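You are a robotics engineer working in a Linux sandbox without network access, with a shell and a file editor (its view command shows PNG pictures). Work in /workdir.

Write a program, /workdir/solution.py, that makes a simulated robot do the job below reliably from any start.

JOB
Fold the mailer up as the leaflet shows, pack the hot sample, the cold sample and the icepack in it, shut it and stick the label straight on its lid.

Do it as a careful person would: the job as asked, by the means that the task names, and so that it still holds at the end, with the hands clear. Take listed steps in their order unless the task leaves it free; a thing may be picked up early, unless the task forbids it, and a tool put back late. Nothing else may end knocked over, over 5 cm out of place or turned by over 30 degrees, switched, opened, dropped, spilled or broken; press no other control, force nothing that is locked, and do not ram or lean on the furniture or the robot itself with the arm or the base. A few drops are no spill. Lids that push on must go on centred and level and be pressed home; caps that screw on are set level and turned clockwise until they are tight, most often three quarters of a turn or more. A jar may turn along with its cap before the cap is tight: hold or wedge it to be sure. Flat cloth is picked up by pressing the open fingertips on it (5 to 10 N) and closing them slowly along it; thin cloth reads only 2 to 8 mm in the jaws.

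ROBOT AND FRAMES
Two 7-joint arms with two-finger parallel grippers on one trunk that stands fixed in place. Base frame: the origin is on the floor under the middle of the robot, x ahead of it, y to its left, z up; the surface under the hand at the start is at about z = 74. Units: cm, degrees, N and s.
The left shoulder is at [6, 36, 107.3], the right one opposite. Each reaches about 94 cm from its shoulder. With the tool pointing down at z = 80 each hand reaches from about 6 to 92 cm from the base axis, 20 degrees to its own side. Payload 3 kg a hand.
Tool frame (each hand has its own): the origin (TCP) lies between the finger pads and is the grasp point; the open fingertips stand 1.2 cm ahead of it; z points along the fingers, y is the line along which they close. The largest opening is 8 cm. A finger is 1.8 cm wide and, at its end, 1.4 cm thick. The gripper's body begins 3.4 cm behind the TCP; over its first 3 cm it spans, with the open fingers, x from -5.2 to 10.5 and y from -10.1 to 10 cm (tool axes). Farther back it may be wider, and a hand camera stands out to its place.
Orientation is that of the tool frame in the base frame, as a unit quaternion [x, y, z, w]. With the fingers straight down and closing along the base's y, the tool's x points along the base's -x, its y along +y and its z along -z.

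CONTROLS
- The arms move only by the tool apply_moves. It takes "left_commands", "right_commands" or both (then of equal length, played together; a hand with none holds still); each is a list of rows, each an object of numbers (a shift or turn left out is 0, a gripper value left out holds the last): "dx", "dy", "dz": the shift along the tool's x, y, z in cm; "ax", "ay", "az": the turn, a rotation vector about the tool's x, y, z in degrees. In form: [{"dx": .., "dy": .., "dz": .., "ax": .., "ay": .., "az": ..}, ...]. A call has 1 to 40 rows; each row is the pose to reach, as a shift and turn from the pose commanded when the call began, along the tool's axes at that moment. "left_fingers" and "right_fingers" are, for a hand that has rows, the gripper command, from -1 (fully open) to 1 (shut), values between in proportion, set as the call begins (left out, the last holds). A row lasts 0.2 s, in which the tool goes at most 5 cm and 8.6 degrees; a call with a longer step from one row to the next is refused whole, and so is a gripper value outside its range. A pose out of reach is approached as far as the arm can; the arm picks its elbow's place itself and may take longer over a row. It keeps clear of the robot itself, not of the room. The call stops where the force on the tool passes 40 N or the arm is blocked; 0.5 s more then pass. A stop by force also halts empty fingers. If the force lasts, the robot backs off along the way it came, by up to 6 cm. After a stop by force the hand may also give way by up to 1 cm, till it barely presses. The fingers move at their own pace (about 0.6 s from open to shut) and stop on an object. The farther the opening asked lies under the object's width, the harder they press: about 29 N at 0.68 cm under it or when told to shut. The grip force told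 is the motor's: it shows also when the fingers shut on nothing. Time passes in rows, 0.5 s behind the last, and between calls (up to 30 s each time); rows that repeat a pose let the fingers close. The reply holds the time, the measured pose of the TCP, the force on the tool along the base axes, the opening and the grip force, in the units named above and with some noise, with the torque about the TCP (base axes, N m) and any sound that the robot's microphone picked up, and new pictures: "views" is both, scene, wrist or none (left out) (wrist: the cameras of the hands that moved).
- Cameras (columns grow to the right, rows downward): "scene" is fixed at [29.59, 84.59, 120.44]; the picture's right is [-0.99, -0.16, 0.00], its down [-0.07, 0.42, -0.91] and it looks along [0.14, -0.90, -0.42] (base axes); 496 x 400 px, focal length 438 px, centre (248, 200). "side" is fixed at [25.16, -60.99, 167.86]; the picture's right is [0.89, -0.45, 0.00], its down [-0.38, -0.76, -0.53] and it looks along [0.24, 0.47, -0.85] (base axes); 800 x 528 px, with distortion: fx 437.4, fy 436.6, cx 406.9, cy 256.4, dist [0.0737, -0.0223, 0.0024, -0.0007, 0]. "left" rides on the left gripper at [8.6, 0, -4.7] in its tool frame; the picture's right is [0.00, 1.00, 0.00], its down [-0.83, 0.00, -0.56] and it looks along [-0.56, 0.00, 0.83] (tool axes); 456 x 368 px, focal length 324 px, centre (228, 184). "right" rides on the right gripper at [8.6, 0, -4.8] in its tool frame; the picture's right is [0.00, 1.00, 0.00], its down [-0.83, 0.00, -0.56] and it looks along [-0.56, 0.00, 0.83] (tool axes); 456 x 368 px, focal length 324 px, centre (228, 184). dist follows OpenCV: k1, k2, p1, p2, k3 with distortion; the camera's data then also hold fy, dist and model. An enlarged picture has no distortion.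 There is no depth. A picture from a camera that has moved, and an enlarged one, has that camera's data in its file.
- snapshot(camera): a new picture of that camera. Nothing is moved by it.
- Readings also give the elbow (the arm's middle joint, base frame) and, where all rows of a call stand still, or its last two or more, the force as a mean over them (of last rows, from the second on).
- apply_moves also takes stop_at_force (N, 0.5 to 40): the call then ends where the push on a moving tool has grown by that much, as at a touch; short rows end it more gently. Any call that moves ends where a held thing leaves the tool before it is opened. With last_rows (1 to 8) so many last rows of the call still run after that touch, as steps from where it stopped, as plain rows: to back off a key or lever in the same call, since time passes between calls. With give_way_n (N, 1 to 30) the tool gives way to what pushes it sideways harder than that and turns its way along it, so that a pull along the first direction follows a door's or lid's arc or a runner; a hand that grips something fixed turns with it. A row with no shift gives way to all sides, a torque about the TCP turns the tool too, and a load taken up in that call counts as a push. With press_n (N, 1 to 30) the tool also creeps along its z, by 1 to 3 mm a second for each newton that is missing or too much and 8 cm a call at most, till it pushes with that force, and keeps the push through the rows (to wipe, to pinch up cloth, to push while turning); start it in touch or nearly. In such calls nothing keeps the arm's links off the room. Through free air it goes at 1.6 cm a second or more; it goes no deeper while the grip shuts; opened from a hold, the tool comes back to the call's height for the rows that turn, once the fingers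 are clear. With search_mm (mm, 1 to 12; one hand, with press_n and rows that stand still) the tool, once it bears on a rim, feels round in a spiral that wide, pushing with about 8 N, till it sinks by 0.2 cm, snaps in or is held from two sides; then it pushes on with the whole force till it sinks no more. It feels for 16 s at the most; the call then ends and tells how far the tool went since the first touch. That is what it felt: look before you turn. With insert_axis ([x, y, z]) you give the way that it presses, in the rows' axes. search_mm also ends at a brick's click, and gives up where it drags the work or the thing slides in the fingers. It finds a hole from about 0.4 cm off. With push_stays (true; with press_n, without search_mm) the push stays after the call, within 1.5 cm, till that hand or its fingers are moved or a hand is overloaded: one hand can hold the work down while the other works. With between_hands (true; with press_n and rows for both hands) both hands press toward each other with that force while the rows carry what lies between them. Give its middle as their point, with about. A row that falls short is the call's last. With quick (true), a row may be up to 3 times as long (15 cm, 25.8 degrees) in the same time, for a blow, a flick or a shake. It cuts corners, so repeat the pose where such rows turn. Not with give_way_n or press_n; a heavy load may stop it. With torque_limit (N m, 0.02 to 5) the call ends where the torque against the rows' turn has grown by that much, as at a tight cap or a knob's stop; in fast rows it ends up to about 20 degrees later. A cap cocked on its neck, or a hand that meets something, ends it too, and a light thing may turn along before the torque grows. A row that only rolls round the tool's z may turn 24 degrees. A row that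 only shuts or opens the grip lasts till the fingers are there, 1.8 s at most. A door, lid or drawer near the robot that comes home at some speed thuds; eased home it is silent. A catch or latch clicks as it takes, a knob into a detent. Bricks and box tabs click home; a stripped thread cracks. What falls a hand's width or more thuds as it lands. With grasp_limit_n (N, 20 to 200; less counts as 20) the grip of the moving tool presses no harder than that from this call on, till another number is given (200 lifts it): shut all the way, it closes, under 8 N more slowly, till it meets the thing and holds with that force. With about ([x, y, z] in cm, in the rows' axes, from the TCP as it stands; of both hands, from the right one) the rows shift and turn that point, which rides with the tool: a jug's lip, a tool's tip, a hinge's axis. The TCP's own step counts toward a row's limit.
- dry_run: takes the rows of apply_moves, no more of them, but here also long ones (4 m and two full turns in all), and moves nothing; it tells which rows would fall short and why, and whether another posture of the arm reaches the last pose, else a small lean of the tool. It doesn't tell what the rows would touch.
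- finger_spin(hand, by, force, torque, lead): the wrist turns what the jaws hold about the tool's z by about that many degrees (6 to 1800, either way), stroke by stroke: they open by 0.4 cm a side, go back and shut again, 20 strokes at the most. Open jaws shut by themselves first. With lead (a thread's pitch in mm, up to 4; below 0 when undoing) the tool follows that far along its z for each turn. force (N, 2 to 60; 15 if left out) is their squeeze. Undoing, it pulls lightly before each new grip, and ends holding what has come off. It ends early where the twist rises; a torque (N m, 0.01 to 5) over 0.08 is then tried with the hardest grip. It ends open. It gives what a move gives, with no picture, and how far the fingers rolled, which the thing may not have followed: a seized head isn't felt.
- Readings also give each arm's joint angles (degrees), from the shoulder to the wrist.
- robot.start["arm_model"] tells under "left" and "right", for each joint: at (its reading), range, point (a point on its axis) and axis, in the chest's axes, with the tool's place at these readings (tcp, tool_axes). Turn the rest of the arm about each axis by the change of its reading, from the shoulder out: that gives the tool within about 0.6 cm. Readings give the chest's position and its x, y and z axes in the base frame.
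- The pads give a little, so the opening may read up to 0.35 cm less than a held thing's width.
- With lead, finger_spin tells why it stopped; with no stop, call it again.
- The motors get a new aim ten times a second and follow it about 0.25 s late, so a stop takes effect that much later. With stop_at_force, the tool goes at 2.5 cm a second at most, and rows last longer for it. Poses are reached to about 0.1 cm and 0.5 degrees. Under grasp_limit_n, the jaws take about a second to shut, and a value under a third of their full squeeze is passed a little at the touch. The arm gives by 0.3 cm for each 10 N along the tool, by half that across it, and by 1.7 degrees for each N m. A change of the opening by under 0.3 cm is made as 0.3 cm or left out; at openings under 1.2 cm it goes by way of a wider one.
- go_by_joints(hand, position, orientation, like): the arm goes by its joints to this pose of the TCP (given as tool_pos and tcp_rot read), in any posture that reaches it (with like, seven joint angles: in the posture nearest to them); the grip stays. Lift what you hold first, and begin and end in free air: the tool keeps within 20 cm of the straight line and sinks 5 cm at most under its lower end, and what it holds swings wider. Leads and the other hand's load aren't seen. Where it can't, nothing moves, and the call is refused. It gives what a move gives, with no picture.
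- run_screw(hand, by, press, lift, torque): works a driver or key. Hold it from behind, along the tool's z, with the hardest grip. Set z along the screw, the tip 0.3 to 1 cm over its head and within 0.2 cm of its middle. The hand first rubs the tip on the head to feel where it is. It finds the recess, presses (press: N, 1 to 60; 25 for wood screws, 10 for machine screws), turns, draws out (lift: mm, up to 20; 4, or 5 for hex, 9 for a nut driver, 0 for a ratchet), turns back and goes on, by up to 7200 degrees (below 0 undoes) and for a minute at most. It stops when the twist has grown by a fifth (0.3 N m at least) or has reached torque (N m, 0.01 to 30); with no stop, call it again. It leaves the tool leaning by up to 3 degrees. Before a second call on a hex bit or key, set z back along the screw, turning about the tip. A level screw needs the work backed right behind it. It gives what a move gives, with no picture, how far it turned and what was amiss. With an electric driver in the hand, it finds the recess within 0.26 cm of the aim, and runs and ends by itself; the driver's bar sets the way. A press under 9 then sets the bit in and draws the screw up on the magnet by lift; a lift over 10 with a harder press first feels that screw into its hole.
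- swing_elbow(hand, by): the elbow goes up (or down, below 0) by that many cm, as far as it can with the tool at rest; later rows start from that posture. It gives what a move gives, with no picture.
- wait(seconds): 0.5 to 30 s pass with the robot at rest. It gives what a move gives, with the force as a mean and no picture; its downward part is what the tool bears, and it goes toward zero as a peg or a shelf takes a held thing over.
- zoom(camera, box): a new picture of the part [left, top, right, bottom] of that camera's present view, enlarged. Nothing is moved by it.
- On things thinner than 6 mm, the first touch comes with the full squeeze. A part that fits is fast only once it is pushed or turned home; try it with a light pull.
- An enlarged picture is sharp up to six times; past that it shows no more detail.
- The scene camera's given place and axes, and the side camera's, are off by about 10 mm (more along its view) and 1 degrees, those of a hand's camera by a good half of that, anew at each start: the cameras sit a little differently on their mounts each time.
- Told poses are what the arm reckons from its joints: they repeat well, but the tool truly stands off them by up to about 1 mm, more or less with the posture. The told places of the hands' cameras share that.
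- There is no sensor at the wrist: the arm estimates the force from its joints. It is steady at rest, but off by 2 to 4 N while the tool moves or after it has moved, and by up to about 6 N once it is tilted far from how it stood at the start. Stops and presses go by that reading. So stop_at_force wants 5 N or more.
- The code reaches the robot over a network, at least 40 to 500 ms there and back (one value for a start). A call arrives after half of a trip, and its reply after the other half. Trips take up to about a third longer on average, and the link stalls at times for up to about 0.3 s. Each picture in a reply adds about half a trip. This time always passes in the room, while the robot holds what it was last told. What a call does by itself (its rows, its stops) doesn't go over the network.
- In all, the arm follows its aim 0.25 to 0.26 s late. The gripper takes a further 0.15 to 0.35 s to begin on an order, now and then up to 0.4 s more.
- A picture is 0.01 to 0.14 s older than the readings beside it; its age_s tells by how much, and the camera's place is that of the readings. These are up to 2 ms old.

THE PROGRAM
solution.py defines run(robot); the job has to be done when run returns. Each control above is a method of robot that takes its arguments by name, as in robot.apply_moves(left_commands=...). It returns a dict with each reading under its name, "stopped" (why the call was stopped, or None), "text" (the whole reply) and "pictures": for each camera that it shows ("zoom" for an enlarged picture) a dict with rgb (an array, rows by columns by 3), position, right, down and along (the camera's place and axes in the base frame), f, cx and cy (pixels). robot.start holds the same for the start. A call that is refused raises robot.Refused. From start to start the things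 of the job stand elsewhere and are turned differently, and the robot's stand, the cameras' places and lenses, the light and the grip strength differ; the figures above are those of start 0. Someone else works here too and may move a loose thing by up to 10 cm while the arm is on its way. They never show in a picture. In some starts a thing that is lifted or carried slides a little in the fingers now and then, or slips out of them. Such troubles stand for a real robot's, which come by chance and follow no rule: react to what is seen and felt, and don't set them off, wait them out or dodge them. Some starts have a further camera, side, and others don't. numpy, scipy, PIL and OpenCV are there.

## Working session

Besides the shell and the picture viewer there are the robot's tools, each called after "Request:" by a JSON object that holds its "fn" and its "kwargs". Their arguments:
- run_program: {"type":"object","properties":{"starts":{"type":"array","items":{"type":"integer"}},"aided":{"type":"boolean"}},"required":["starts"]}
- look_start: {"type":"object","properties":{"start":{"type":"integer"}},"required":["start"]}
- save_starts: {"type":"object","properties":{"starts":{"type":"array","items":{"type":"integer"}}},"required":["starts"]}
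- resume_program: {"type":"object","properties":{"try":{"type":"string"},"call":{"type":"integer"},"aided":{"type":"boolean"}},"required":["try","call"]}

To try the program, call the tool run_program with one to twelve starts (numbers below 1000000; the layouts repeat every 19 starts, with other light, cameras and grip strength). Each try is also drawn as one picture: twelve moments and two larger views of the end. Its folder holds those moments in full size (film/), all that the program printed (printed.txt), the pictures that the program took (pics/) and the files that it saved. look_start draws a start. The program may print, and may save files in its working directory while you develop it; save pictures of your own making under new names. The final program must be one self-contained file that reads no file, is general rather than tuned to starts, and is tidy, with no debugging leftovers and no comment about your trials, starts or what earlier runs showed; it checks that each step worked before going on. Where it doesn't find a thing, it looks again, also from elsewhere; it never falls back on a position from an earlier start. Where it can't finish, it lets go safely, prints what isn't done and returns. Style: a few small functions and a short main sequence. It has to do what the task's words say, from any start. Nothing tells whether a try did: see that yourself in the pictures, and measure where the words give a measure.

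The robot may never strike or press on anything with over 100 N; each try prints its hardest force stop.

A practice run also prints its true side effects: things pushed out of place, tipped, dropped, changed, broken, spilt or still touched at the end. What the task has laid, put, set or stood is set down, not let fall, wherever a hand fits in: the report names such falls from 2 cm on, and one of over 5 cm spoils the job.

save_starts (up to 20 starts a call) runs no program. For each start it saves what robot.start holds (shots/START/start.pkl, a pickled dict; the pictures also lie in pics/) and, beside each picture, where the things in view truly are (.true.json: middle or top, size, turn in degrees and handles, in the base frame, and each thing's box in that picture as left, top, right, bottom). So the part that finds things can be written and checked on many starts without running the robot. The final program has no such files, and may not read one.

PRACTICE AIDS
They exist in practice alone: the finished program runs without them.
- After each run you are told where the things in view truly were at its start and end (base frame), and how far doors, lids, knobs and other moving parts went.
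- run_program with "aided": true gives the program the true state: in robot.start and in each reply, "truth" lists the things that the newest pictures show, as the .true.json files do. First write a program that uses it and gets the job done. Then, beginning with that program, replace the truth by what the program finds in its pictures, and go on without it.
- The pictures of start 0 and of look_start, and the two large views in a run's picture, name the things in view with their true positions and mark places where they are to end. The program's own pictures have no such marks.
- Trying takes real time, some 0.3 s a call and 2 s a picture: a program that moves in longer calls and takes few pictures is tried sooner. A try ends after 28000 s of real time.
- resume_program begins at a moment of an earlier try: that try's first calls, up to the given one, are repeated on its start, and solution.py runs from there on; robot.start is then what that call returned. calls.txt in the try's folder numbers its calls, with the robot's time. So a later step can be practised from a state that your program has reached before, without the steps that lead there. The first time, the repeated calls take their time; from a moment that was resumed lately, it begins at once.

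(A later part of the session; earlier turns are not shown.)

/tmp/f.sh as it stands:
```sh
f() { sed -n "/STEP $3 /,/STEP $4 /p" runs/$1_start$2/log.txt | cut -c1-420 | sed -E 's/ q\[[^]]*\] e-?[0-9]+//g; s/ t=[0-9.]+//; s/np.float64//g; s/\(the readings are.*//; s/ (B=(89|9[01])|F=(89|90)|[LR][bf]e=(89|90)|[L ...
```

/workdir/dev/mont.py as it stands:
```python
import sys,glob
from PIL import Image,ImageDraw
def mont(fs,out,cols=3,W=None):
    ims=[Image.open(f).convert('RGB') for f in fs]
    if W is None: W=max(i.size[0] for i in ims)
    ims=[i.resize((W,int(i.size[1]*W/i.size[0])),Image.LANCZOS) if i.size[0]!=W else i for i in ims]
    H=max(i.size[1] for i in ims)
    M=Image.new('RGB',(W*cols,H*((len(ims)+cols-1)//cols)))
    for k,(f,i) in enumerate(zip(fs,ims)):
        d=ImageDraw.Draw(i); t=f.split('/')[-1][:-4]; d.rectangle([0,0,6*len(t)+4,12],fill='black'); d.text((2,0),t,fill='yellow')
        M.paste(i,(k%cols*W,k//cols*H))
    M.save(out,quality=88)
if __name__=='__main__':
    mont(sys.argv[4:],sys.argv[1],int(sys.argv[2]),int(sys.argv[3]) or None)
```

```bash
cd /workdir; cat dev/src/p4.py
```

```text
# -------------------------------------------------------------------------------------------------- finding the things

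BOX_EDGE = along(rectangle(-5.78, 6.04, -10.44, 10.44))
BOX_FRONT = tuple(part[BOX_EDGE[0][:, 0] < 4] for part in BOX_EDGE)


def slanted_views(arms, blank):
    arms.both(lambda side: [viewing(side, blank.at(6, 0, 0) + 5 * side * Y, 44, 85, 32)], OPEN)
    return arms.look(LEFT, RIGHT)


def survey(job):
    """Find the flat blank, true up the hand cameras on its outline and map the table."""
    arms, x = job.arms, (47, 54, 42, 50)[job.attempt]
    arms.mount = {side: np.zeros(6) for side in HAND}
    arms.both(lambda side: [viewing(side, (x, 20 * side, TABLE), 56, 0, 10)], OPEN)
    views = arms.look(LEFT, RIGHT)
    blank, quality = find(views, MAILER, lying(x, 0), 35)
    if quality < 0.6:
        raise Missed("the flat mailer was not found")
    views += slanted_views(arms, blank)
    job.box, seen = fit_edge(views, blank, along(BLANK), CARD, (20, 10, 4, 3), list(arms.mount.values()))
    if seen < 0.4:
        raise Missed("the mailer's outline does not fit the pictures")
    job.room = Room(views, job.box)


def locate_blank(job):
    views = slanted_views(job.arms, job.box)
    job.box, seen = fit_edge(views, find(views, MAILER, job.box, 20)[0], along(BLANK), CARD, (10, 4, 3))
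    if seen < 0.4:
        raise Missed("the flat mailer was not found")


def confirm_blank(job):
    """With the hands about to touch it, see that the blank still lies where it was."""
    points, normals = along(BLANK)
    wrong = 0
    for view in job.arms.look(LEFT, RIGHT):
        for colour, offset in ((card, 0.7), (wood, -0.7)):
            spots = job.box.spread(points + offset * normals) + CREASE * UP
            sight = view.camera().origin - spots
            wrong += (votes([view], colour, spots[sight[:, 2] > 0.35 * np.linalg.norm(sight, axis=1)]) > 0).sum()
    if wrong > 12:
        raise Missed("the mailer has been moved")


def watching(box, side, yaw=85):
    """A pose from which a hand keeps the upright box in sight and is out of the other's way."""
    return viewing(side, box.at(0, 0, 3), 45, yaw, 46)


def locate_box(job, *sides):
    """Update the upright box's place from the watching hands' pictures."""
    for yaw in (75, 100, 85):
        box, seen = fit_edge(job.arms.look(*sides), job.box, BOX_FRONT, LID_TOP, (60, 60, 20, 6, 3))
        if seen > 0.4:
            job.box = box
            return
        job.arms.move({side: [watching(job.box, side, yaw)] for side in sides})
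    raise Trouble("the box was not seen")


def search(arms, side, thing, spots, least):
    """Look for a thing from above one spot after another."""
    for x, y in spots:
        arms.go(side, viewing(side, (x, y, thing.top), 36, 0, 5), grip=OPEN)
        place, quality = find(arms.look(side), thing, lying(x, y), 24)
        if quality > least:
            return place
    raise Trouble(f"the {thing.name} was not found")


# ------------------------------------------------------------------------------------------------ front and back wall

def shove(job, goal):
    """Slide the blank with a shut gripper standing in each notch between back ear and wing."""
    arms, box = job.arms, job.box
    route, yaw = job.room.route((box.x, box.y, box.heading), (goal.x + 1.5, goal.y, 0))

    def peg(place, side, height=0.08):
        return touching(place.at(NOTCH[0], NOTCH[1] * side, height), goal.tool(side, yaw[side]))

    arms.both(lambda side: [peg(box, side, 14)], SHUT)
    arms.both(lambda side: [peg(box, side, 1.0)])
    confirm_blank(job)
    with suppress(Trouble):
        arms.both(lambda side: [peg(box, side, 0.4), peg(box, side, 0.2), peg(box, side)], step=0.15)
        arms.both(lambda side: [peg(place, side) for place in route + [goal.shifted(-0.6), goal]], step=0.33)
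    arms.both(lambda side: [arms.aim[side].moved(14 * UP)])
    job.box = goal


def square_up(job):
    """Bring the blank square to the table's edge, with the front wall jutting out over it."""
    goal = job.room.station(SHOVING_PLAN, [job.room.edge + 9.2], 32)
    if job.attempt:
        job.arms.regroup(LEFT, Frame(job.box.at(0, 20, 25), job.box.tool(LEFT, 85)), CAMERA_OUT)
        locate_blank(job)
    for _ in range(TRIES):
        shift, turn = goal.way_to(job.box)
        if -2 < shift[0] < 1.3 and abs(shift[1]) < 2 and abs(turn[2]) < 4:
            return
        shove(job, goal)
        locate_blank(job)
    raise Trouble("the blank would not slide into place")


def on_tuck(box, height, u=26.5, v=-7):
    return touching(box.at(u, v, height), box.tool(RIGHT, 90, 23), (FINGER_X, 0, TIP))


def pinch_front_wall(job):
    """The right hand holds the tuck flap down; the left lifts the front wall by its edge and pinches it."""
    arms, box = job.arms, job.box

    def under_edge(u, height, lean):
        return touching(box.at(u, 7, height), box.tool(LEFT, 90, 0, lean), (0, -OPEN / 2, -0.4))

    arms.move({RIGHT: [on_tuck(box, 12), on_tuck(box, 0.9)],
               LEFT: [Frame(box.at(-8, 7, 12), box.tool(LEFT, 90)), under_edge(-13.3, 3, 17)]}, {RIGHT: SHUT, LEFT: OPEN})
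    confirm_blank(job)
    arms.go(RIGHT, on_tuck(box, -0.2), on_tuck(box, -0.2), step=0.2)
    arms.go(LEFT, under_edge(-12.7, 0, 17), step=1)
    arms.go(LEFT, under_edge(-12.1, 0, 17), under_edge(-11.9, 0.6, 22), under_edge(-11.7, 1.6, 31),
            under_edge(-11.4, 3.4, 44), step=0.3, turn=3)
    arms.pinch(LEFT, failure=Missed)


def on_front_wall(box, crease, floor, fold):
    """The left hand's pinch, with the floor raised by an angle about its back crease, and the front wall folded."""
    u, w = np.array(crease) + 2 * FRONT * ray(180 - floor) + 3.65 * ray(180 - floor - fold)
    return Frame(box.at(u, 7, w), box.tool(LEFT, 90, 0, 90 - floor - fold))


def raise_walls(job):
    """Swing the floor over onto the lid to crease the back wall, and set it down with the front wall upright."""
    square_up(job)
    pinch_front_wall(job)
    arms, box = job.arms, job.box

    def swung(angle):
        lift = np.interp(angle, [0, 15, 100, 130], [0, 3, 3, 0])
        crease = (FRONT + WALL + np.interp(angle, [120, 150], [0, -2.5]), CREASE) + WALL * ray(180 - lift)
        return on_front_wall(box, crease, angle + lift, np.interp(angle, [0, 30, 60, 100, 140], [36, 30, 20, 8, 0]))

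    def lowered(angle):
        return on_front_wall(box, (FRONT, 0.24), angle, np.interp(angle, [0, 30, 80], [90, 50, 14]))

    arms.go(LEFT, *map(swung, range(15, 111, 5)), slip=Trouble)
    arms.go(RIGHT, on_tuck(box, 2), on_tuck(box, 9, v=-12), on_tuck(box, 16, 20, -28))
    arms.go(LEFT, *map(swung, (115, 120, 125, 128, 131, 134, 136, 138, 140, 141, 142, 143, 144, 144)), slip=Trouble)
    arms.go(LEFT, *map(swung, range(139, 79, -5)), *map(lowered, range(80, -1, -5)), slip=Trouble)


# -------------------------------------------------------------------------------------------------------------- ears

EARS_PLAN = {LEFT: np.array([(-6, -23.6), (-6, 23.6), (6, 23.6), (10, 15), (10, -15), (6, -23.6)]),
             RIGHT: np.array([(-9, -25), (-6, 23.6), (6, 23.6), (10, 15), (20, -24), (11, -30)])}


EAR_FOLD = 84  # With the front wall leaning out, its ears swing clear of the slots in the floor.


def with_front_wall(box, fold):
    """The box's frame carried along with the front wall, which is upright at fold 90."""
    return box.turned(box.v, fold - 90, box.at(-FRONT, 0, CREASE))


def holding(box, side, fold=90.0, press=0.0):
    """The pinch on the front wall by which a hand holds the box, pressing it down by so much."""
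    wall = with_front_wall(box, fold)
    return Frame(wall.at(-FRONT, 6.6 * side, 5.0) - press * UP, wall.tool(side, 90, 30))


def make_room(job, side):
    """Move the box in the left hand's first pinch to where one side's ears can be folded, and press it down there."""
    def pinch(box, height):
        return on_front_wall(box, (FRONT, 0.24 + height), 0, EAR_FOLD)

    goal = job.room.station(EARS_PLAN[side], [x for x in (42, 40, 44, 38, 46, 48) if x > job.room.edge + 6.5], 38, job.box)
    job.arms.go(LEFT, pinch(job.box, 0.7), pinch(goal, 0.7), pinch(goal, 0.1), step=1.5, turn=3, slip=Trouble)
    job.arms.go(LEFT, pinch(goal, -0.25), step=0.2)
    job.box = goal


def take_hold(arms, side, pose):
    arms.go(side, pose.shifted(w=-4.2), grip=2.5)
    arms.go(side, pose.shifted(w=-1.5), step=2)
    arms.go(side, pose, step=0.3)
    arms.pinch(side)


def let_go(arms, side, *way_out):
    arms.go(side, *[arms.aim[side]] * 4, arms.aim[side].shifted(w=-4.2), *way_out, grip=2.5)


def hand_over(arms, box, side, fold):
    """Pinch the front wall with this hand, then let go with the other."""
    take_hold(arms, side, holding(box, side, fold))
    let_go(arms, -side)


def park(arms, box, side):
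    pose = arms.aim[side]
    arms.go(side, pose.moved(max(0, TABLE + 11 - pose.origin[2]) * UP), Frame(box.at(3, 25 * side, 18), pose.axes))


def fold_back_ear(arms, box, side):
    """Sweep the ear of the leaning back wall inwards with one finger."""
    up_wall, off_wall = ray(64), ray(154)

    def sweep(angle, gap=0.0):
        (cos, sin), early = ray(angle), np.interp(angle, [25, 80], [1, 0])
        u = FRONT + 4.1 * sin * off_wall[0] + 2.8 * up_wall[0] + gap
        axes = rotation(box.v, 15 * early) @ box.tool(side, max(90 - angle, 0)) @ rotation(Y, -27 * early)
        return touching(box.at(u, side * (9.98 + 4.1 * cos), 2.6 + 0.5 * early), axes, (0, FINGER_Y * side, TIP))

    start = sweep(0, 1.3)
    arms.regroup(side, Frame(box.at(7, 24 * side, 18), box.tool(side, 90)), CAMERA_OUT)
    arms.go(side, start.shifted(w=-5).moved(3 * side * box.v + 3 * UP), start.shifted(w=-4), grip=3)
    arms.go(side, start, *map(sweep, np.linspace(7.5, 146, 19)), step=1.5)
    arms.go(side, *map(sweep, (135, 120, 105, 90, 80)), sweep(80).moved(6 * UP))


def fold_front_ear(arms, box, side):
    """Sweep the front wall's ear inwards with the shut fingers."""
    def sweep(angle, gap=0.0, up=0.0):
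        cos, sin = ray(angle)
        out, off = 3.7 + 1.5 * max(cos, 0), FINGER_X * abs(cos) + 1.7 * abs(sin) + CARD / 2 + gap
        spot = wall.at(-FRONT + out * sin - off * cos, side * (9.98 + out * cos + off * sin), 2.6 + up)
        return touching(spot, box.tool(side))

    wall = with_front_wall(box, EAR_FOLD)
    arms.go(side, sweep(0, 1.5, 6), sweep(0, 1.5), *map(sweep, (0, *range(5, 166, 10))), grip=SHUT)
    arms.go(side, *map(sweep, (140, 120, 100, 80, 60)), sweep(60, up=7))
    park(arms, box, side)


def fold_right_ears(job):
    make_room(job, RIGHT)
    fold_back_ear(job.arms, job.box, RIGHT)
    fold_front_ear(job.arms, job.box, RIGHT)


def fold_left_ears(job):
    make_room(job, LEFT)
    arms, box = job.arms, job.box
    arms.regroup(RIGHT, Frame(box.at(-2, -20, 18), box.tool(RIGHT, 90)), CAMERA_OUT)
    hand_over(arms, box, RIGHT, EAR_FOLD)
    park(arms, box, LEFT)
    arms.go(RIGHT, holding(box, RIGHT, EAR_FOLD, 0.35), step=0.2)
    fold_back_ear(arms, box, LEFT)
    fold_front_ear(arms, box, LEFT)


# -------------------------------------------------------------------------------------------------------- side walls

ROLLING_PLAN = np.array([(4, -24), (4, 23.6), (10, 23), (15, 19.6), (30, 8), (34, -21), (20, -24)])
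PACKING_PLAN = np.array([(-14, -22), (-10, 19), (8, 19), (16, 14), (16, -22)])


def tipped(box, angle=87.0):
    """The box tipped about its floor's back crease, so that it lies on its back wall."""
    return box.turned(box.v, angle, box.at(FRONT, 0, CREASE))


def tipping(upright, on_back, angles):
    return [tipped(upright.towards(on_back, np.interp(angle, [10, 70], [0, 1])), angle) for angle in angles]


def lay_on_back(job):
    """Lay the box on its back wall, so that the side flaps stand free of the table."""
    arms, room = job.arms, job.room
    goal = room.station(ROLLING_PLAN, [x for x in (35, 33, 31.6) if x < room.edge + 9.5], 31, job.box)
    arms.regroup(LEFT, Frame(job.box.at(-3, 25, 22), job.box.tool(LEFT)), PLAIN)
    boxes = tipping(job.box, goal.shifted(2), np.linspace(5, 87, 17))
    arms.go(RIGHT, *[holding(box, RIGHT, 91, 0.12) for box in boxes], step=2, slip=Trouble)
    arms.go(RIGHT, holding(boxes[-1], RIGHT, 92, 0.2), holding(tipped(goal), RIGHT, 92, 0.2), step=0.5, slip=Trouble)
    job.box = goal


def leaning(box, side, out, back):
    return rotation(box.u, -side * out) @ box.tool(side, 0, 0, back)


def against_flap(box, side, outer, top, inner, along_wall, u, back, out=0.0, gap=0.0):
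    """One of the open fingers against the inner wall, with the side flap's three creases bent by these angles."""
    normal, axes = ray(outer + top + inner - 90), leaning(box, side, out, back)
    v, w = (6.32 * ray(outer) + 0.69 * ray(outer + top) + along_wall * ray(outer + top + inner)
            + (CARD / 2 + gap) * normal + (FLANK, CREASE))
    facing = np.clip(4 * (side * normal[0] * box.v + normal[1] * box.w) @ axes, -1, 1)
    spot = -FINGER_X * facing[0], -side * (3.8 + FINGER_Y / 2) - FINGER_Y / 2 * facing[1], TIP
    return touching(box.at(u, side * v, w), axes, spot)


def astride_wall(box, side, shift, height, width, back, out):
    """The fingers astride the side wall, the outer one's pad on the wall's outside."""
    corner = FINGER_X * abs(ray(back)[1])
    spot = box.at(-0.5, side * (FLANK + shift + corner * abs(ray(out)[1])), height + corner * ray(out)[0] * (width > 2))
    return touching(spot, leaning(box, side, out, back), (0, side * width / 2, TIP))


def swing_flap_over(arms, box, side):
    """Fold the outer wall up against the ears and bend the inner wall over its top."""
    def bend(share):
        return against_flap(box, side, 90, 8 + 44 * share, 8, 3 + 1.5 * share, -3.8 + 2.8 * share, 70 - 40 * share, 52 * share)

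    hold, box = box, box.shifted(w=0.15)
    start = against_flap(box, side, 0, 0, 0, 3, -3.8, 82, gap=2)
    arms.go(-side, holding(hold, -side, 84, 0.25), step=0.15, turn=2)
    arms.go(side, start.moved(12 * UP + 3 * side * box.v), start.moved(8 * UP), start, grip=7.6)
    arms.go(side, *[against_flap(box, side, a, min(a, 8), min(a, 8), 3, -3.8, 82) for a in range(0, 56, 5)], step=1)
    rising = [against_flap(box, side, a, 8, 8, 3, -3.8, np.interp(a, [55, 90], [82, 70])) for a in range(60, 91, 5)]
    arms.move({side: rising, -side: [holding(hold, -side, 85, 0.45)]}, step=1)
    arms.go(side, *map(bend, np.linspace(0, 1, 9)[1:]), step=1.2)


def squeeze_flap_in(arms, box, side):
    """Close the fingers on the side wall bit by bit, which rolls the inner wall down into the box."""
    box = box.shifted(w=0.15)
    arms.go(side, astride_wall(box, side, -0.1, 2.9, 7.6, 30, 52), astride_wall(box, side, -0.1, 2.9, 7.6, 26, 40), rows=2)
    for shift, height, width, back, out in ((-0.1, 2.9, 6.6, 22, 33), (-0.1, 2.8, 5.7, 17, 24), (-0.1, 2.7, 4.7, 11, 14),
                                            (0.1, 2.5, 3.7, 5, 6), (0.1, 2.35, 2.8, 0, 4), (0.1, 2.3, 2.0, 0, 4)):
        arms.go(side, astride_wall(box, side, shift, height, width, back, out), grip=width, rows=2)
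< truncated lines 326-373 >
...oved(10 * UP - 8 * job.box.v))
    arms.regroup(RIGHT, Frame(goal.at(2, -25, 28), goal.tool(RIGHT, 90)), CAMERA_OUT)
    boxes = tipping(goal, job.box, np.linspace(87, 0, 18))
    arms.go(LEFT, *[holding(box, LEFT, 90, -0.5) for box in boxes], step=2, slip=Trouble)
    arms.grip(1.5, LEFT)
    arms.pinch(LEFT)
    job.box = goal


# ----------------------------------------------------------------------------------------------------------- packing

def put_in(job, slot):
    """Lower what the left hand holds into the box, leaning the hand so that it clears the walls, and let go."""
    arms, box = job.arms, job.box

    def over(u, v, height):
        return touching(box.at(u, v, height), box.tool(LEFT, 0, -2 * slot, 6))

    arms.go(LEFT, over(-1.5, 15, 9.5), over(0, slot, 9.5), over(0, slot, 4), slip=Missed)
    arms.go(LEFT, over(0, slot, 2.0 + 0.11 * abs(slot)), step=0.5, slip=Missed)
    arms.go(LEFT, *[arms.aim[LEFT]] * 4, over(0, slot, 8.5), over(-1.5, 15, 8.5), over(-2, 26, 12),
            grip=arms.opening(LEFT) + 0.7)


def pack(job, thing, slot):
    arms, box = job.arms, job.box
    arms.go(RIGHT, watching(box, RIGHT), grip=OPEN)
    item = search(arms, LEFT, thing, [(50, 33), (62, 42), (42, 42), (48, 14)], 0.5)

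    def grasp(height):
        axes, away = lying(0, 0).tool(LEFT, (20 - item.heading) % 180 - 20), (item.origin - SHOULDER[LEFT])[:2]
        lean = max(0, 2.6 * (29.5 + 0.35 * height - np.linalg.norm(away))) * (axes[:2, 1] @ away) / np.linalg.norm(away)
        return touching(item.origin + (height - 0.7) * UP, axes @ rotation(X, lean))

    arms.go(LEFT, grasp(7), grip=6.2)
    item, quality = find(arms.look(LEFT), thing, item, 3, 20)
    if quality < 0.5:
        raise Missed(f"the {thing.name} has been moved")
    arms.go(LEFT, grasp(2.5))
    arms.go(LEFT, grasp(0), step=0.8)
    arms.grip(SHUT, LEFT)
    if abs(arms.opening(LEFT) - thing.width) > 0.5:
        raise Missed(f"the fingers did not get hold of the {thing.name}")
    beside = touching(box.at(-3, max(27, box.local(item.origin)[1] - 6), 9.5), box.tool(LEFT))
    arms.go(LEFT, grasp(5), beside, slip=Missed)
    locate_box(job, RIGHT)
    put_in(job, slot)


# --------------------------------------------------------------------------------------------------------------- lid

def lidded(box, angle):
    """The box's frame carried along with the lid, which is shut at angle 0 and upright at 90."""
    return box.turned(box.v, angle - 90, box.at(FRONT, 0, WALL + CREASE))


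def crease_tuck(job):
    """The left hand holds the box; the right pinches the tuck flap and bends it while it leans the lid back."""
    arms, box = job.arms, job.box

    def flap(lid_angle, bend, out=4.3):
        lid = lidded(box, lid_angle)
        crease = lid.at(FRONT, -7, WALL + CREASE + LID)
        return Frame(crease + out * lid.w, lid.tool(RIGHT, 90, -3)).turned(box.v, -bend, crease)

    arms.go(RIGHT, flap(90, 0, 10).moved(-8 * box.v), flap(90, 0, 10), flap(90, 0), grip=6)
    arms.pinch(RIGHT)
    arms.go(RIGHT, *[flap(min(90 + bend * 0.5625, 135), bend) for bend in [*range(8, 121, 8), 120]])
    arms.go(RIGHT, *[flap(135 - 10 * share, 120 - 50 * share) for share in np.linspace(0, 1, 7)[1:]])
    arms.go(RIGHT, flap(125, 70), flap(125, 70), flap(120, 65, 10), grip=5)
    arms.go(RIGHT, Frame(box.at(4, -16, 29), box.tool(RIGHT, 90, -10)))
    arms.regroup(RIGHT, watching(box, RIGHT), CAMERA_OUT)
    let_go(arms, LEFT, Frame(box.at(-5, 22, 16), box.tool(LEFT, 30)))


def on_wing(lid, side, bend, out):
    crease = lid.at(FRONT, 9.2 * side, 13.0)
    return Frame(crease + out * side * lid.v, lid.tool(side, -90, 55)).turned(side * lid.w, bend, crease)


def astride_lid(lid, side, out, forward):
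    """The fingertips' middle so far outside a wing's crease and so far in front of the lid."""
    return touching(lid.at(FRONT - forward, side * (9.2 + out), 13.9), lid.tool(side, -90, 65), (FINGER_X, 0, TIP))


def behind_wing(lid, side, bend, gap=0.0):
    """With the fingers 3.8 apart, the front one's outer edge against a wing that is bent by this angle."""
    out, forward = 4.2 * ray(bend) + CARD / 2 * ray(bend - 90)
    return astride_lid(lid, side, out + gap, forward - 3.8 / 2 - FINGER_Y)


def squeezing(lid, side, width, depth=3.3):
    return astride_lid(lid, side, -depth, width / 2 - CARD / 2)


def crease_wing(arms, lid, side):
    """Bend a wing forward by a pinch, then push it on until the fingers can squeeze it onto the lid."""
    arms.regroup(side, on_wing(lid, side, 0, 13), SIDEWAYS)
    arms.go(side, on_wing(lid, side, 0, 4), grip=5, step=3)
    arms.pinch(side)
    arms.go(side, *[on_wing(lid, side, bend, 4) for bend in np.linspace(0, 62, 10)[1:]])
    arms.go(side, *[on_wing(lid, side, 62, 4)] * 2, *[on_wing(lid, side, bend, 8) for bend in np.linspace(62, 10, 8)],
            behind_wing(lid, side, 20, 2.4), grip=3.8)
    arms.go(side, *[behind_wing(lid, side, bend) for bend in range(20, 91, 10)], behind_wing(lid, side, 90, -3), step=1)
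    for width, grip in ((2.4, 2.8), (1.8, 2.0), (1.4, 1.2), (0.8, SHUT)):
        arms.go(side, *[squeezing(lid, side, width)] * 3, grip=grip)
    if not 0.45 < arms.opening(side) < 1.0:
        raise Trouble("a wing is not folded onto the lid")


def crease_wings(job):
    """While one hand creases a wing, the other holds the box: first by its front wall, then by the lid."""
    arms = job.arms
    arms.regroup(LEFT, watching(job.box, LEFT), CAMERA_OUT)
    locate_box(job, LEFT, RIGHT)
    take_hold(arms, LEFT, holding(job.box, LEFT, 90, -0.5))
    crease_wing(arms, lidded(job.box, 110), RIGHT)
    let_go(arms, LEFT, Frame(job.box.at(-5, 24, 16), job.box.tool(LEFT, 90, 30)))
    crease_wing(arms, lidded(job.box, 110), LEFT)


def bring_lid_forward(arms, box):
    """Bend the lid's own crease so far that the lid stays a little forward of upright, and let the wings spring out."""
    angles = [*np.linspace(110, 58, 8)[1:], 58, 58, *np.linspace(58, 83, 4)[1:]]
    arms.both(lambda side: [squeezing(lidded(box, angle), side, 0.8) for angle in angles])
    arms.both(lambda side: [squeezing(lidded(box, 83), side, 3.6, depth) for depth in (3.1, 3.1, 2, 1, 0, -1.5, -3)], 3.6)


def on_lid(angle, distance=7.0):
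    return (FRONT, WALL + CREASE) + distance * ray(180 - angle) + CARD / 2 * ray(90 - angle)


def on_flap(angle, bend):
    return (FRONT, WALL + CREASE) + LID * ray(180 - angle) + 3 * ray(180 - angle + bend) + CARD / 2 * ray(90 - angle + bend)


def span(bend):
    return np.linalg.norm(on_lid(0) - on_flap(0, bend))


def tuck_in(arms, box):
    """With one finger on the lid and one on the tuck flap, bend the flap under, lead it inside and press the lid home."""
    def finger(side, spot, lean, width, out=0.0):
        axes = box.tool(side, -90, 65, lean)
        return touching(box.at(spot[0], side * (6.6 + out), spot[1]), axes, (-FINGER_X, -side * width / 2, TIP))

    def front(side, angle, bend, up=0.0, out=0.0):
        return finger(side, on_flap(angle, bend) + (0, up), -25, -span(66), out)

    def across(side, angle, bend):
        du, dw = on_lid(angle) - on_flap(angle, bend)
        return finger(side, on_lid(angle), np.degrees(np.arctan2(dw, du)), span(bend))

    arms.both(lambda side: [front(side, 83, 60, 2, 6), front(side, 83, 60, 2)], span(66))
    arms.both(lambda side: [front(side, 78, 60), front(side, 70, 63), front(side, 62, 66), across(side, 55, 66)], step=1)
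    for angle, bend in ((54, 80), (53, 95), (52, 108), (51, 120)):
        arms.both(lambda side: [across(side, angle, bend)] * 2, span(bend))
    arms.both(lambda side: [across(side, angle, 120) for angle in (45, 40, 35, 30, 26, 22)])
    arms.both(lambda side: [finger(side, on_lid(19), 16, 5.5)] * 3, 5.5)
    arms.both(lambda side: [finger(side, on_lid(17), 10, 7)] * 3, 7)
    arms.both(lambda side: [finger(side, on_lid(angle), 5, 7) for angle in (12, 8, 4, 2, 0, -2, -2)])
    arms.both(lambda side: [finger(side, on_lid(20), 5, 7), finger(side, on_lid(40), 0, 7, 10),
                            Frame(box.at(0, 24 * side, 22), box.tool(side, -60, 30))])


def check_shut(job, side):
    """Seen from one side, no card may show over the far side of the lid."""
    clear = [job.box.at(u, -9.2 * side, LID_TOP + 2) for u in range(-5, 5)]
    if (votes(job.arms.look(side), card, np.array(clear)) > 0).sum() > 2:
        raise Trouble("the lid is not down in the box")


def shut_lid(job):
    bring_lid_forward(job.arms, job.box)
    tuck_in(job.arms, job.box)
    job.arms.regroup(RIGHT, Frame(job.box.at(0, -30, 28), job.box.tool(RIGHT)), PLAIN)
    job.arms.regroup(LEFT, watching(job.box, LEFT), CAMERA_OUT)
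    locate_box(job, LEFT)
    check_shut(job, LEFT)


# ------------------------------------------------------------------------------------------------------------- label

def at_label(label, side, u, height, lean, spot):
    """A spot of the right hand at this place, the hand leaning back and its camera on the given side of the label."""
    return touching(label.at(u, 0, height), label.tool(side, 90, 0, lean) @ rotation(Y, 11), spot)


def lower_pad(label, side, u, height, width, lean):
    """The nearer finger, with the spot of its pad that meets the label's end."""
    return at_label(label, side, u, height, lean, (0, -side * width / 2, TIP - 1.5))


def label_end(label, side, free, angle, width=0.0, lean=42.0):
    """That pad at the label's near end, when so much of the label stands up from where it sticks by this angle."""
    cos, sin = ray(angle)
    return lower_pad(label, side, -5 + free - free * cos, free * sin, width, lean)


def peel_label(job):
    """Lift the label's overhanging end with one finger, pinch it and peel the label off the feeder."""
    arms = job.arms
    label = search(arms, RIGHT, LABEL, [(53, -41), (62, -46), (46, -32)], 0.7)
    label = lying(label.x, label.y, (label.heading + 90) % 180 - 90, LABEL.top)
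    # The wrist reaches this lean only with the camera on that side of the label's line on which the shoulder is.
    side = job.camera_side = LEFT if label.local(SHOULDER[RIGHT])[1] > 1 else RIGHT
    above, under = Frame(label.at(-3, 0, 10), label.tool(side, 60, -20, 15)), label_end(label, side, 3.3, -10, 4.4)
    arms.go(RIGHT, above, under.shifted(w=-5).moved(4 * UP), under.shifted(w=-4), grip=4.4)
    seen, quality = find(arms.look(RIGHT), LABEL, label, 2, 10)
    if quality < 0.5 or label.apart(seen)[0] > 1:
        arms.go(RIGHT, under.shifted(w=-5).moved(4 * UP), above)
        raise Missed("the label has been moved")
    arms.go(RIGHT, under, step=1.5)
    arms.go(RIGHT, *[label_end(label, side, 3.3, angle, 4.4) for angle in (0, 10, 20)], step=0.3)
    for angle, width in ((30, 2.8), (40, 1.3), (48, SHUT)):
        arms.go(RIGHT, label_end(label, side, 3.3, angle, width), grip=width, rows=4)
    arms.go(RIGHT, label_end(label, side, 11, 48), step=0.5)
    arms.go(RIGHT, label_end(label, side, 16, 48), step=1)
    left_behind = [label.at(u, v, 0) for u in range(-2, 3) for v in (-2.6, 2.6)]
    stayed = (votes(arms.look(RIGHT), white, np.array(left_behind)) > 0).sum() > 4
    arms.go(RIGHT, above.moved(6 * label.u + 8 * UP))
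    if stayed:
        raise Missed("the label did not come off the feeder")


def label_place(box):
    return box.shifted(0, -2, LID_TOP)


def stick_label(job):
    """Lay the label on from its far end, pin it with the upper finger and open the lower one off its glue."""
    arms, side = job.arms, job.camera_side
    yaws = (0, 100, 200) if side == LEFT else (0, 50)
    arms.go(RIGHT, *[Frame(job.box.at(5, -14, 24), job.box.tool(RIGHT, yaw)) for yaw in yaws])
    locate_box(job, LEFT)
    label = label_place(job.box)

    def pinning(height, width, lean):
        return at_label(label, side, 0, height + 0.15, lean, (0, side * width / 2, TIP))

    laying = [label_end(label, side, *way, lean=45) for way in ((10, 52), (10, 45), (10, 35), (7.6, 34), (4.5, 37))]
    opening = ((-4.05, 2.7, 2, 40), (-4.15, 2.6, 4.2, 30), (-4.25, 2.3, 4.2, 15), (-4.35, 2.0, 4.2, -3))
    arms.go(RIGHT, Frame(label.at(0, 0, 17), label.tool(RIGHT, 170 + 80 * side, -15, 20)), laying[0].moved(6 * UP),
            laying[0].moved(UP))
    arms.go(RIGHT, *laying, step=0.4)
    arms.go(RIGHT, *[lower_pad(label, side, *way) for way in opening], grip=4.2)
    arms.go(RIGHT, pinning(0.3, 4.2, -5), pinning(-0.35, 4.2, -6), pinning(-0.35, 4.2, -6), step=0.35)
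    for width, lean in ((5.5, -5), (6.8, -4), (OPEN, -3)):
        arms.go(RIGHT, pinning(-0.35, width, lean), grip=width, rows=2)
    arms.go(RIGHT, pinning(4, OPEN, -3), pinning(9, OPEN, -3))


def press_label(job):
    """Press the label on along its length, take the hands away and see that it is straight."""
    arms, label = job.arms, label_place(job.box)

    def dab(u, height):
        return touching(label.at(u, 0, height), label.tool(RIGHT, 90))

    arms.regroup(RIGHT, dab(3.3, 9), CAMERA_OUT)
    for u in (3.3, 0, -3.3):
        arms.go(RIGHT, dab(u, 2.5), dab(u, 0.7), grip=SHUT, rows=2)
        arms.go(RIGHT, dab(u, -0.25), dab(u, -0.25), dab(u, 0.7), step=0.25)
    arms.go(RIGHT, dab(-3.3, 10), watching(job.box, RIGHT), grip=OPEN)
    locate_box(job, LEFT, RIGHT)
    seen, quality = find(arms.look(LEFT, RIGHT), LABEL, label_place(job.box), 5, 30, TABLE + LID_TOP)
    if quality < 0.7 or label_place(job.box).apart(seen)[1] > 5:
        raise Trouble("the label does not lie straight on the lid")
    check_shut(job, LEFT)


# --------------------------------------------------------------------------------------------------------------- job

STEPS = [
    ("find the mailer", survey),
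    ("fold up the front and back walls", raise_walls),
    ("fold in the right ears", fold_right_ears),
    ("fold in the left ears", fold_left_ears),
    ("roll in the left side", roll_left_side),
    ("roll in the right side", roll_right_side),
    ("stand the box up", stand_up),
    ("crease the tuck flap", crease_tuck),
    ("pack the hot sample", lambda job: pack(job, HOT, -5.1)),
    ("pack the cold sample", lambda job: pack(job, COLD, 0)),
    ("pack the icepack", lambda job: pack(job, ICEPACK, 5.1)),
    ("crease the wings", crease_wings),
    ("shut the lid", shut_lid),
    ("peel off the label", peel_label),
    ("stick the label on", stick_label),
    ("press the label on", press_label),
]


def do(job, step):
    """Carry out a step, beginning it again after a miss."""
    for job.attempt in range(TRIES):
        try:
            return step(job)
        except Missed:
            if job.attempt == TRIES - 1:
                raise
            job.arms.withdraw()


def run(robot):
    job = Job(robot)
    for done, (name, step) in enumerate(STEPS):
        try:
            do(job, step)
        except (Trouble, robot.Refused) as trouble:
            print(f"Could not {name}: {trouble}. Not done: {', '.join(name for name, _ in STEPS[done:])}.")
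            return job.arms.withdraw()
```

```bash
cd /workdir; sed -n 322,380p dev/src/p4.py; cat dev/harness.py
```

```text
    arms.go(side, astride_wall(box, side, -0.1, 2.9, 7.6, 30, 52), astride_wall(box, side, -0.1, 2.9, 7.6, 26, 40), rows=2)
    for shift, height, width, back, out in ((-0.1, 2.9, 6.6, 22, 33), (-0.1, 2.8, 5.7, 17, 24), (-0.1, 2.7, 4.7, 11, 14),
                                            (0.1, 2.5, 3.7, 5, 6), (0.1, 2.35, 2.8, 0, 4), (0.1, 2.3, 2.0, 0, 4)):
        arms.go(side, astride_wall(box, side, shift, height, width, back, out), grip=width, rows=2)


def lock_flap(arms, box, side):
    """Work the inner wall flat against the outer one, and rock it until its two tabs click into the floor."""
    def wall(back, out):
        return astride_wall(box, side, 0.14 + 0.012 * min(out, 0), 2.6, 1.0, back, out)

    clicks = arms.clicks
    arms.move({side: [astride_wall(box, side, 0.14, 2.5, 1.3, 0, 4)], -side: [holding(box, -side, 86, 0.6)]},
              {side: SHUT}, rows=5)
    for _ in range(TRIES):
        for _ in range(3):
            arms.go(side, wall(6, 4), wall(-2, 4), wall(0, 4), rows=2)
            if arms.opening(side) < 1.0:
                break
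        for out in (-5, -10, -14):
            arms.go(side, wall(0, out), rows=3)
        if arms.clicks >= clicks + 2:
            arms.go(side, astride_wall(box, side, 0.14, 2.5, 1.0, 0, -8), grip=3, rows=3)
            return arms.go(side, astride_wall(box, side, 0.14, 8.2, 1.0, 22, 0), rows=3)
    raise Trouble("the side wall's tabs did not click home")


def roll_side(arms, box, side):
    swing_flap_over(arms, box, side)
    squeeze_flap_in(arms, box, side)
    lock_flap(arms, box, side)


def roll_left_side(job):
    lay_on_back(job)
    roll_side(job.arms, tipped(job.box), LEFT)


def roll_right_side(job):
    arms, box = job.arms, tipped(job.box)
    arms.go(LEFT, holding(box, LEFT, 88).shifted(w=-6).moved(3 * box.v), grip=2.5)
    arms.go(RIGHT, holding(box, RIGHT, 89, 0.25))
    hand_over(arms, box, LEFT, 88)
    arms.go(RIGHT, arms.aim[RIGHT].moved(8 * UP - 6 * box.v))
    arms.regroup(RIGHT, Frame(job.box.at(8, -25, 24), job.box.tool(RIGHT)), PLAIN)
    roll_side(arms, box, RIGHT)


def stand_up(job):
    """Set the box back on its floor, and take a fresh hold of it that is free of strain."""
    arms, goal = job.arms, job.room.station(PACKING_PLAN, [46], 42)
    arms.go(RIGHT, arms.aim[RIGHT].moved(10 * UP - 8 * job.box.v))
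    arms.regroup(RIGHT, Frame(goal.at(2, -25, 28), goal.tool(RIGHT, 90)), CAMERA_OUT)
    boxes = tipping(goal, job.box, np.linspace(87, 0, 18))
    arms.go(LEFT, *[holding(box, LEFT, 90, -0.5) for box in boxes], step=2, slip=Trouble)
    arms.grip(1.5, LEFT)
    arms.pinch(LEFT)
    job.box = goal



# ======================= development harness =======================
import pickle, glob, sys, os, traceback
np.set_printoptions(precision=2, suppress=True, linewidth=200)
LOG = []; TRUTH = {}; SAVED = []
SH = {'front wall': 'F', 'back wall': 'B', 'lid': 'lid', 'tuck flap': 'tuck'}
def short(n):
    n = n[7:]
    if n in SH: return SH[n]
    w = n.split()
    return w[0][0].upper() + {'front ear': 'fe', 'back ear': 'be', 'outer wall': 'ow', 'wall top': 'wt', 'inner wall': 'iw', 'lid wing': 'wing'}[' '.join(w[1:])]
def say(*a):
    with open('log.txt', 'a') as f: print(*a, file=f)
def caller():
    f = sys._getframe(2); names = []
    while f:
        n = f.f_code.co_name
        if n not in ('send', 'move', 'go', 'both', 'grip', 'do', 'run', 'wrapped', 'call', 'step', '<lambda>', '<listcomp>', 'look') and f.f_globals is globals(): names.append(f'{n}:{f.f_lineno}')
        f = f.f_back
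    return ' '.join(names[:2])
def folds(things, hide=()):
    return ' '.join(f"{short(n)}={t['now']:.0f}" for n, t in sorted(things.items()) if 'now' in t and n.startswith('mailer ') and abs(t['now']) > 1.5 and short(n) not in hide)
def boxerr(job):
    t = TRUTH.get('mailer')
    if not t or job.box is None: return ''
    b = tipped(job.box) if t['tilt'] > 45 else job.box
    return f"box{(np.array(t['centre']) - b.origin).round(1)} {(t['yaw'] + 90 - job.box.heading + 180) % 360 - 180:.1f} tilt{t['tilt']}"
class Spy:
    def __init__(s, robot):
        s.robot, s.n, s.job = robot, 0, None; s.start, s.Refused = robot.start, robot.Refused
    def __getattr__(s, name):
        def call(**k):
            who = caller()
            if name == 'apply_moves' and who.split(':')[0] in WATCH: k['views'] = 'wrist'
            try: r = getattr(s.robot, name)(**k); s.n += 1
            except s.Refused as e: say('REFUSED', who, e); raise
            T = {t['name']: t for t in r.get('truth') or []}; TRUTH.update(T)
            if name != 'snapshot':
                odd = [l[:260] for l in r['text'].split('\n') if l and not l.startswith(('time_s', 'left_', 'right_', 'chest', 'stops so', 'left joints', 'right joints', 'head pan', 'hardest press')) and 'png' not in l and 'hardest press' not in l and 'head pan' not in l]
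                hands = [h for h in HAND.values() if h + '_commands' in k or k.get('hand') == h]
                say(f"  {s.n} t={r['time_s']} {who}", *[f"{h[0].upper()}{'*' * (h in hands)} F{np.round(r[h + '_wrist_force']).astype(int).tolist()} o{r[h + '_opening']}/{r[h + '_gripper_force']:.0f}" + (f" q{np.round(r[h + '_joint angles']).astype(int).tolist()} e{r[h + '_elbow'][1]:.0f}" if h in hands else '') for h in HAND.values()], folds(T), boxerr(s.job) if 'mailer' in T else '', (f"LAB{np.round(T['label']['centre'], 1).tolist()}/{T['label']['yaw']}/{T['label']['tilt']}" if 'label' in T and '_label' in who else ''), '!!' + str(odd) if odd else '')
            return r
        return call
WATCH = ('pinch', 'lock_flap', 'swing_flap_over', 'fold_back_ear', 'fold_front_ear', 'tuck_in', 'crease_tuck', 'bring_lid_forward', 'peel_label', 'stick_label')
def spy_on(name, report):
    f = globals()[name]
    def wrapped(*a, **k):
        r = f(*a, **k); report(r, *a, **k); return r
    globals()[name] = wrapped
def off(f, t, add=0, per=360):
    return f"err{np.array([f.x - t['centre'][0], f.y - t['centre'][1], (f.heading - t['yaw'] - add + per / 2) % per - per / 2]).round(2)}" if t else ''
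spy_on('fit_edge', lambda r, *a, **k: say('   fit', np.array([r[0].x, r[0].y, r[0].heading]), round(r[1], 2), off(r[0], TRUTH.get('mailer'), 90)))
spy_on('find', lambda r, v, th, *a, **k: say('   find', th.name, np.array([r[0].x, r[0].y, r[0].heading]), round(float(r[1]), 2), off(r[0], TRUTH.get(th.name), 90 * (th in (MAILER, LABEL)), 180)))
def pack_state(job, k, t):
    a = job.arms
    return dict(k=k, t=t, pos={s: a.pose(s).origin for s in HAND}, aim={s: (f.origin, f.axes) for s, f in a.aim.items()}, mount=a.mount, gain=a.gain, cs=job.camera_side, box=(job.box.origin, job.box.axes), edge=job.room.edge)
def overview(job):
    T = {}
    for c in ('scene', 'side'):
        if c in CAMS: T.update({t['name']: t for t in job.arms.robot.snapshot(camera=c).get('truth') or []})
    return T
def run(robot):
    global CAMS
    spy = Spy(robot); job = spy.job = Job(spy); first = 0; CAMS = ['scene']
    try: robot.snapshot(camera='side'); CAMS.append('side'); spy.n += 1
    except robot.Refused: pass
    if robot.start['time_s'] > 0:
        for f in sorted(glob.glob('/workdir/runs/*/steps.pkl')):
            free, states = pickle.load(open(f, 'rb'))
            for S in states:
                if abs(S['t'] - robot.start['time_s']) < 3 and all(np.linalg.norm(S['pos'][s] - job.arms.pose(s).origin) < 0.1 for s in HAND):
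                    first, src = S['k'], f; job.box = Frame(*S['box']); job.arms.aim = {s: Frame(*v) for s, v in S['aim'].items()}; job.arms.mount = S['mount']; job.arms.gain = S['gain']; job.camera_side = S['cs']
                    job.room = Room.__new__(Room); job.room.free, job.room.edge = free, S['edge']
        say('resumed', first, src)
    for k, (name, step) in list(enumerate(STEPS))[first:LAST]:
        def wrapped(job):
            try: return step(job)
            except Missed as e: say('MISSED', name, e); print('missed', name, e); raise
        failed = None
        try: do(job, wrapped)
        except Exception as e:
            failed = e; say('FAILED', name, repr(e), '' if isinstance(e, Trouble) else traceback.format_exc()); print('FAILED', name, repr(e)[:150])
        n = spy.n
        if job.room and not failed:
            SAVED.append(pack_state(job, k + 1, job.arms.reading['time_s'])); pickle.dump((np.float32(job.room.free), SAVED), open('steps.pkl', 'wb'))
        T = overview(job)
        say(f"STEP {k} {name} call={n} t={job.arms.reading['time_s']}", boxerr(job) if 'mailer' in T else '', folds(T),
            *[f"{n[:3]}{job.box.local(np.array(T[n]['centre'])).round(1)}/{T[n]['yaw'] - job.box.heading:.0f}/{T[n]['tilt']}" for n in ('hot sample', 'cold sample', 'icepack', 'label') if n in T and job.box and np.linalg.norm(job.box.local(np.array(T[n]['centre']))) < 15],
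            (job.room.edge, round(job.box.x, 1), round(job.box.y, 1)) if job.room else '')
        if failed: return job.arms.withdraw()
LAST = 99
```

```bash
cd /workdir; . /tmp/f.sh; f 100 10 3 4 | tail -40; grep STEP runs/100_start10/log.txt; ls runs/100_start10 runs/100_start10/pics | head -60
```

```text
STEP 3 fold in the left ears call=58 box[-0.1  0.   0.2] 0.0 tilt0 F=84 Rbe=78 Rfe=80 ((28.75), (42.0), (0.0))
  61 withdraw:241 L* F[1, 0, 1] o4.47/0 R F[1, -1, 1] o0.29/43 F=84 Rbe=78 Rfe=80 box[ 0.  -0.1  0.2] 0.0 tilt0  
  62 withdraw:241 L F[0, 0, 0] o4.47/0 R* F[0, 0, -1] o1.77/0 F=47 Rbe=78 Rfe=79 box[ 1.4 -0.1  0.1] 4.0 tilt0  
STEP 0 find the mailer call=7 t=5.4 box[-0.1  0.1  0.1] 0.6 tilt0  (np.float64(28.75), np.float64(45.1), np.float64(6.5))
STEP 1 fold up the front and back walls call=31 t=59.4 box[0.  0.4 0.3] -0.2 tilt2 B=59 F=88 (np.float64(28.75), np.float64(37.5), np.float64(1.0))
STEP 2 fold in the right ears call=42 t=84.7 box[-0.1  0.4  0.2] 0.0 tilt0 B=59 F=83 Rfe=80 (np.float64(28.75), np.float64(42.0), np.float64(2.0))
STEP 3 fold in the left ears call=58 t=109.5 box[-0.1  0.   0.2] 0.0 tilt0 F=84 Rbe=78 Rfe=80 (np.float64(28.75), np.float64(42.0), np.float64(0.0))
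runs/100_start10:
calls.txt
film
film.png
log.txt
pics
printed.txt
solution.py
steps.pkl

runs/100_start10/pics:
000_left.json
000_left.png
000_right.json
000_right.png
000_scene.json
000_scene.png
000_side.json
000_side.png
001_side.json
001_side.png
003_left.json
003_left.png
004_right.json
004_right.png
007_left.json
007_left.png
008_right.json
008_right.png
009_scene.json
009_scene.png
010_side.json
010_side.png
013_left.json
013_left.png
014_right.json
014_right.png
023_left.json
023_left.png
024_right.json
024_right.png
027_left.json
027_left.png
028_right.json
028_right.png
033_left.json
033_left.png
041_scene.json
041_scene.png
042_side.json
042_side.png
047_right.json
047_right.png
048_right.json
048_right.png
050_right.json
050_right.png
051_right.json
051_right.png
053_right.json
```

```bash
cd /workdir; . /tmp/f.sh; f 100 10 1 3 | tail -40; ls runs/100_start10/pics | grep png | tail -22; ls runs/100_start10/film
```

```text
STEP 1 fold up the front and back walls call=31 box[0.  0.4 0.3] -0.2 tilt2 B=59 F=88 ((28.75), (37.5), (1.0))
34 make_room:669 L* F[-1, 0, 1] o0.26/44 R F[3, 0, 0] o0.0/33 B=59 F=81 box[4.5 1.4 0.4] 2.8 tilt2  
35 make_room:670 L* F[-1, 0, 3] o0.26/43 R F[3, -1, 0] o0.0/33 B=59 F=83 box[4.5 1.4 0.2] 2.8 tilt1  
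36 regroup:225 L F[0, 0, 2] o0.26/43 R* F[3, 0, 0] o0.0/33 B=59 F=83 box[-0.1  0.5  0.2] 0.0 tilt1  
37 fold_back_ear:708 L F[0, 0, 2] o0.26/43 R* F[0, -2, 2] o2.99/0 F=83 box[0.  0.4 0.2] 0.0 tilt1  
38 fold_back_ear:709 L F[1, 1, 1] o0.26/43 R* F[-1, -1, 3] o2.99/0 B=56 F=83 Rbe=154 box[0.1 0.6 0.2] 1.0 tilt1  
39 fold_back_ear:710 L F[0, 0, 0] o0.26/43 R* F[1, 1, -1] o2.99/0 B=56 F=83 Rbe=78 box[0.  0.5 0.2] 0.0 tilt1  
40 fold_front_ear:722 L F[-3, 2, 1] o0.26/43 R* F[6, -2, 1] o0.0/34 B=58 F=83 Rbe=78 Rfe=157 box[-0.1  0.5  0.2] 0.0 tilt1  
41 fold_front_ear:723 L F[1, 1, 1] o0.26/43 R* F[0, -1, -1] o0.0/33 F=83 Rbe=78 Rfe=80 box[0.  0.4 0.2] 0.0 tilt0  
42 park:693 L F[1, 2, 1] o0.26/43 R* F[1, 1, 0] o0.0/33 B=59 F=83 Rfe=80 box[-0.1  0.4  0.2] 0.0 tilt0  
STEP 2 fold in the right ears call=42 box[-0.1  0.4  0.2] 0.0 tilt0 B=59 F=83 Rfe=80 ((28.75), (42.0), (2.0))
45 make_room:669 L* F[0, 0, 2] o0.26/43 R F[1, 1, 0] o0.0/33 B=59 F=81 Rfe=80 box[ 0.  -1.6  0.4] 0.0 tilt2  
46 make_room:670 L* F[-1, -1, 2] o0.26/42 R F[2, 1, 0] o0.0/33 B=59 F=83 Rfe=80 box[ 0.  -1.6  0.2] 0.0 tilt1  
47 regroup:225 L F[-2, 0, 2] o0.26/43 R* F[2, -1, 1] o0.0/34 B=59 F=83 Rfe=80 box[-0.1  0.4  0.2] 0.0 tilt1  
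48 take_hold:675 L F[-2, 0, 2] o0.26/43 R* F[1, -1, 1] o2.49/0 B=59 F=83 Rbe=78 Rfe=80 box[-0.1  0.4  0.2] 0.0 tilt1  
49 take_hold:676 L F[-2, 0, 2] o0.26/43 R* F[1, -1, 3] o2.49/0 B=59 F=83 Rbe=78 Rfe=80 box[-0.1  0.4  0.2] 0.0 tilt1  
50 take_hold:677 L F[-1, 0, 2] o0.26/43 R* F[1, -3, 3] o2.49/0 B=59 F=83 Rbe=78 Rfe=80 box[-0.1  0.4  0.2] 0.0 tilt1  
51 pinch:218 L F[2, 0, 2] o0.26/43 R* F[-1, -3, 3] o0.29/43 B=59 F=83 Rbe=78 Rfe=80 box[0.  0.5 0.2] 0.0 tilt1  
52 let_go:682 L* F[0, 0, 0] o2.46/0 R F[1, -2, 4] o0.29/43 B=60 F=82 Rbe=78 Rfe=80 box[0.2 0.4 0.2] 0.0 tilt1  
53 park:693 L* F[-1, 0, 0] o2.46/0 R F[2, -2, 3] o0.29/43 B=60 F=82 Rbe=78 Rfe=80 box[0.1 0.4 0.2] 0.0 tilt1  
  54 fold_left_ears:739 L F[0, -1, 0] o2.46/0 R* F[0, -3, 8] o0.29/42 B=60 F=83 Rbe=78 Rfe=80 box[0.2 0.4 0.1] 0.0 tilt0  
55 regroup:225 L* F[-1, 0, 0] o2.46/0 R F[0, -1, 7] o0.29/43 B=60 F=83 Rbe=78 Rfe=80 box[0.2 0.4 0.2] 0.0 tilt0  
56 fold_back_ear:708 L* F[0, 1, 2] o2.96/0 R F[0, -2, 9] o0.29/43 F=83 Rbe=78 Rfe=80 box[0.2 0.4 0.1] 0.0 tilt0  
57 fold_back_ear:709 L* F[1, 0, 3] o2.96/0 R F[0, -2, 4] o0.29/43 F=84 Rbe=78 Rfe=80 box[-0.2 -0.1  0.2] 0.0 tilt0  !!['stopped in row 7 (left hand): the force on the tool passed its limit at 41 N 
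58 fold_back_ear:709 L* F[2, 2, 3] o2.96/1 R* F[2, -2, 2] o0.29/43 F=84 Rbe=78 Rfe=80 box[-0.1  0.   0.2] 0.0 tilt0  !!['stopped in row 3 (left hand): the force on the tool passed its limit at 45 N 
FAILED fold in the left ears Trouble('stopped in row 3 (left hand): the force on the tool passed its limit at 45 N 
STEP 3 fold in the left ears call=58 box[-0.1  0.   0.2] 0.0 tilt0 F=84 Rbe=78 Rfe=80 ((28.75), (42.0), (0.0))
014_right.png
023_left.png
024_right.png
027_left.png
028_right.png
033_left.png
041_scene.png
042_side.png
047_right.png
048_right.png
050_right.png
051_right.png
053_right.png
055_scene.png
056_side.png
064_right.png
071_left.png
072_left.png
073_left.png
073_right.png
075_scene.png
076_side.png
00_0s.png
01_6s.png
02_22s.png
03_32s.png
04_48s.png
05_59s.png
06_60s.png
07_73s.png
08_85s.png
09_97s.png
10_110s.png
11_115s.png
```

```bash
cd /workdir; cd runs/100_start10; python3 ../../dev/mont.py /tmp/m.jpg 3 560 pics/071_left.png pics/072_left.png pics/073_left.png pics/073_right.png pics/075_scene.png pics/076_side.png; sed -n '/ 57 t=/p;/ 56 t=/p' log.txt
```

```text
  56 t=104.4 fold_back_ear:708 fold_left_ears:740 L* F[0, 1, 2] o2.96/0 q[19, 21, -2, 133, 48, 43, -110] e30 R F[0, -2, 9] o0.29/43 F=83 Rbe=78 Rfe=80 box[0.2 0.4 0.1] 0.0 tilt0  
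  57 t=108.0 fold_back_ear:709 fold_left_ears:740 L* F[1, 0, 3] o2.96/0 q[-35, 34, 51, 142, 5, 15, -70] e43 R F[0, -2, 4] o0.29/43 F=84 Rbe=78 Rfe=80 box[-0.2 -0.1  0.2] 0.0 tilt0  !!['stopped in row 7 (left hand): the force on the tool passed its limit at 41 N (the readings are from after the stop); the commanded pose is now the measured one']
```

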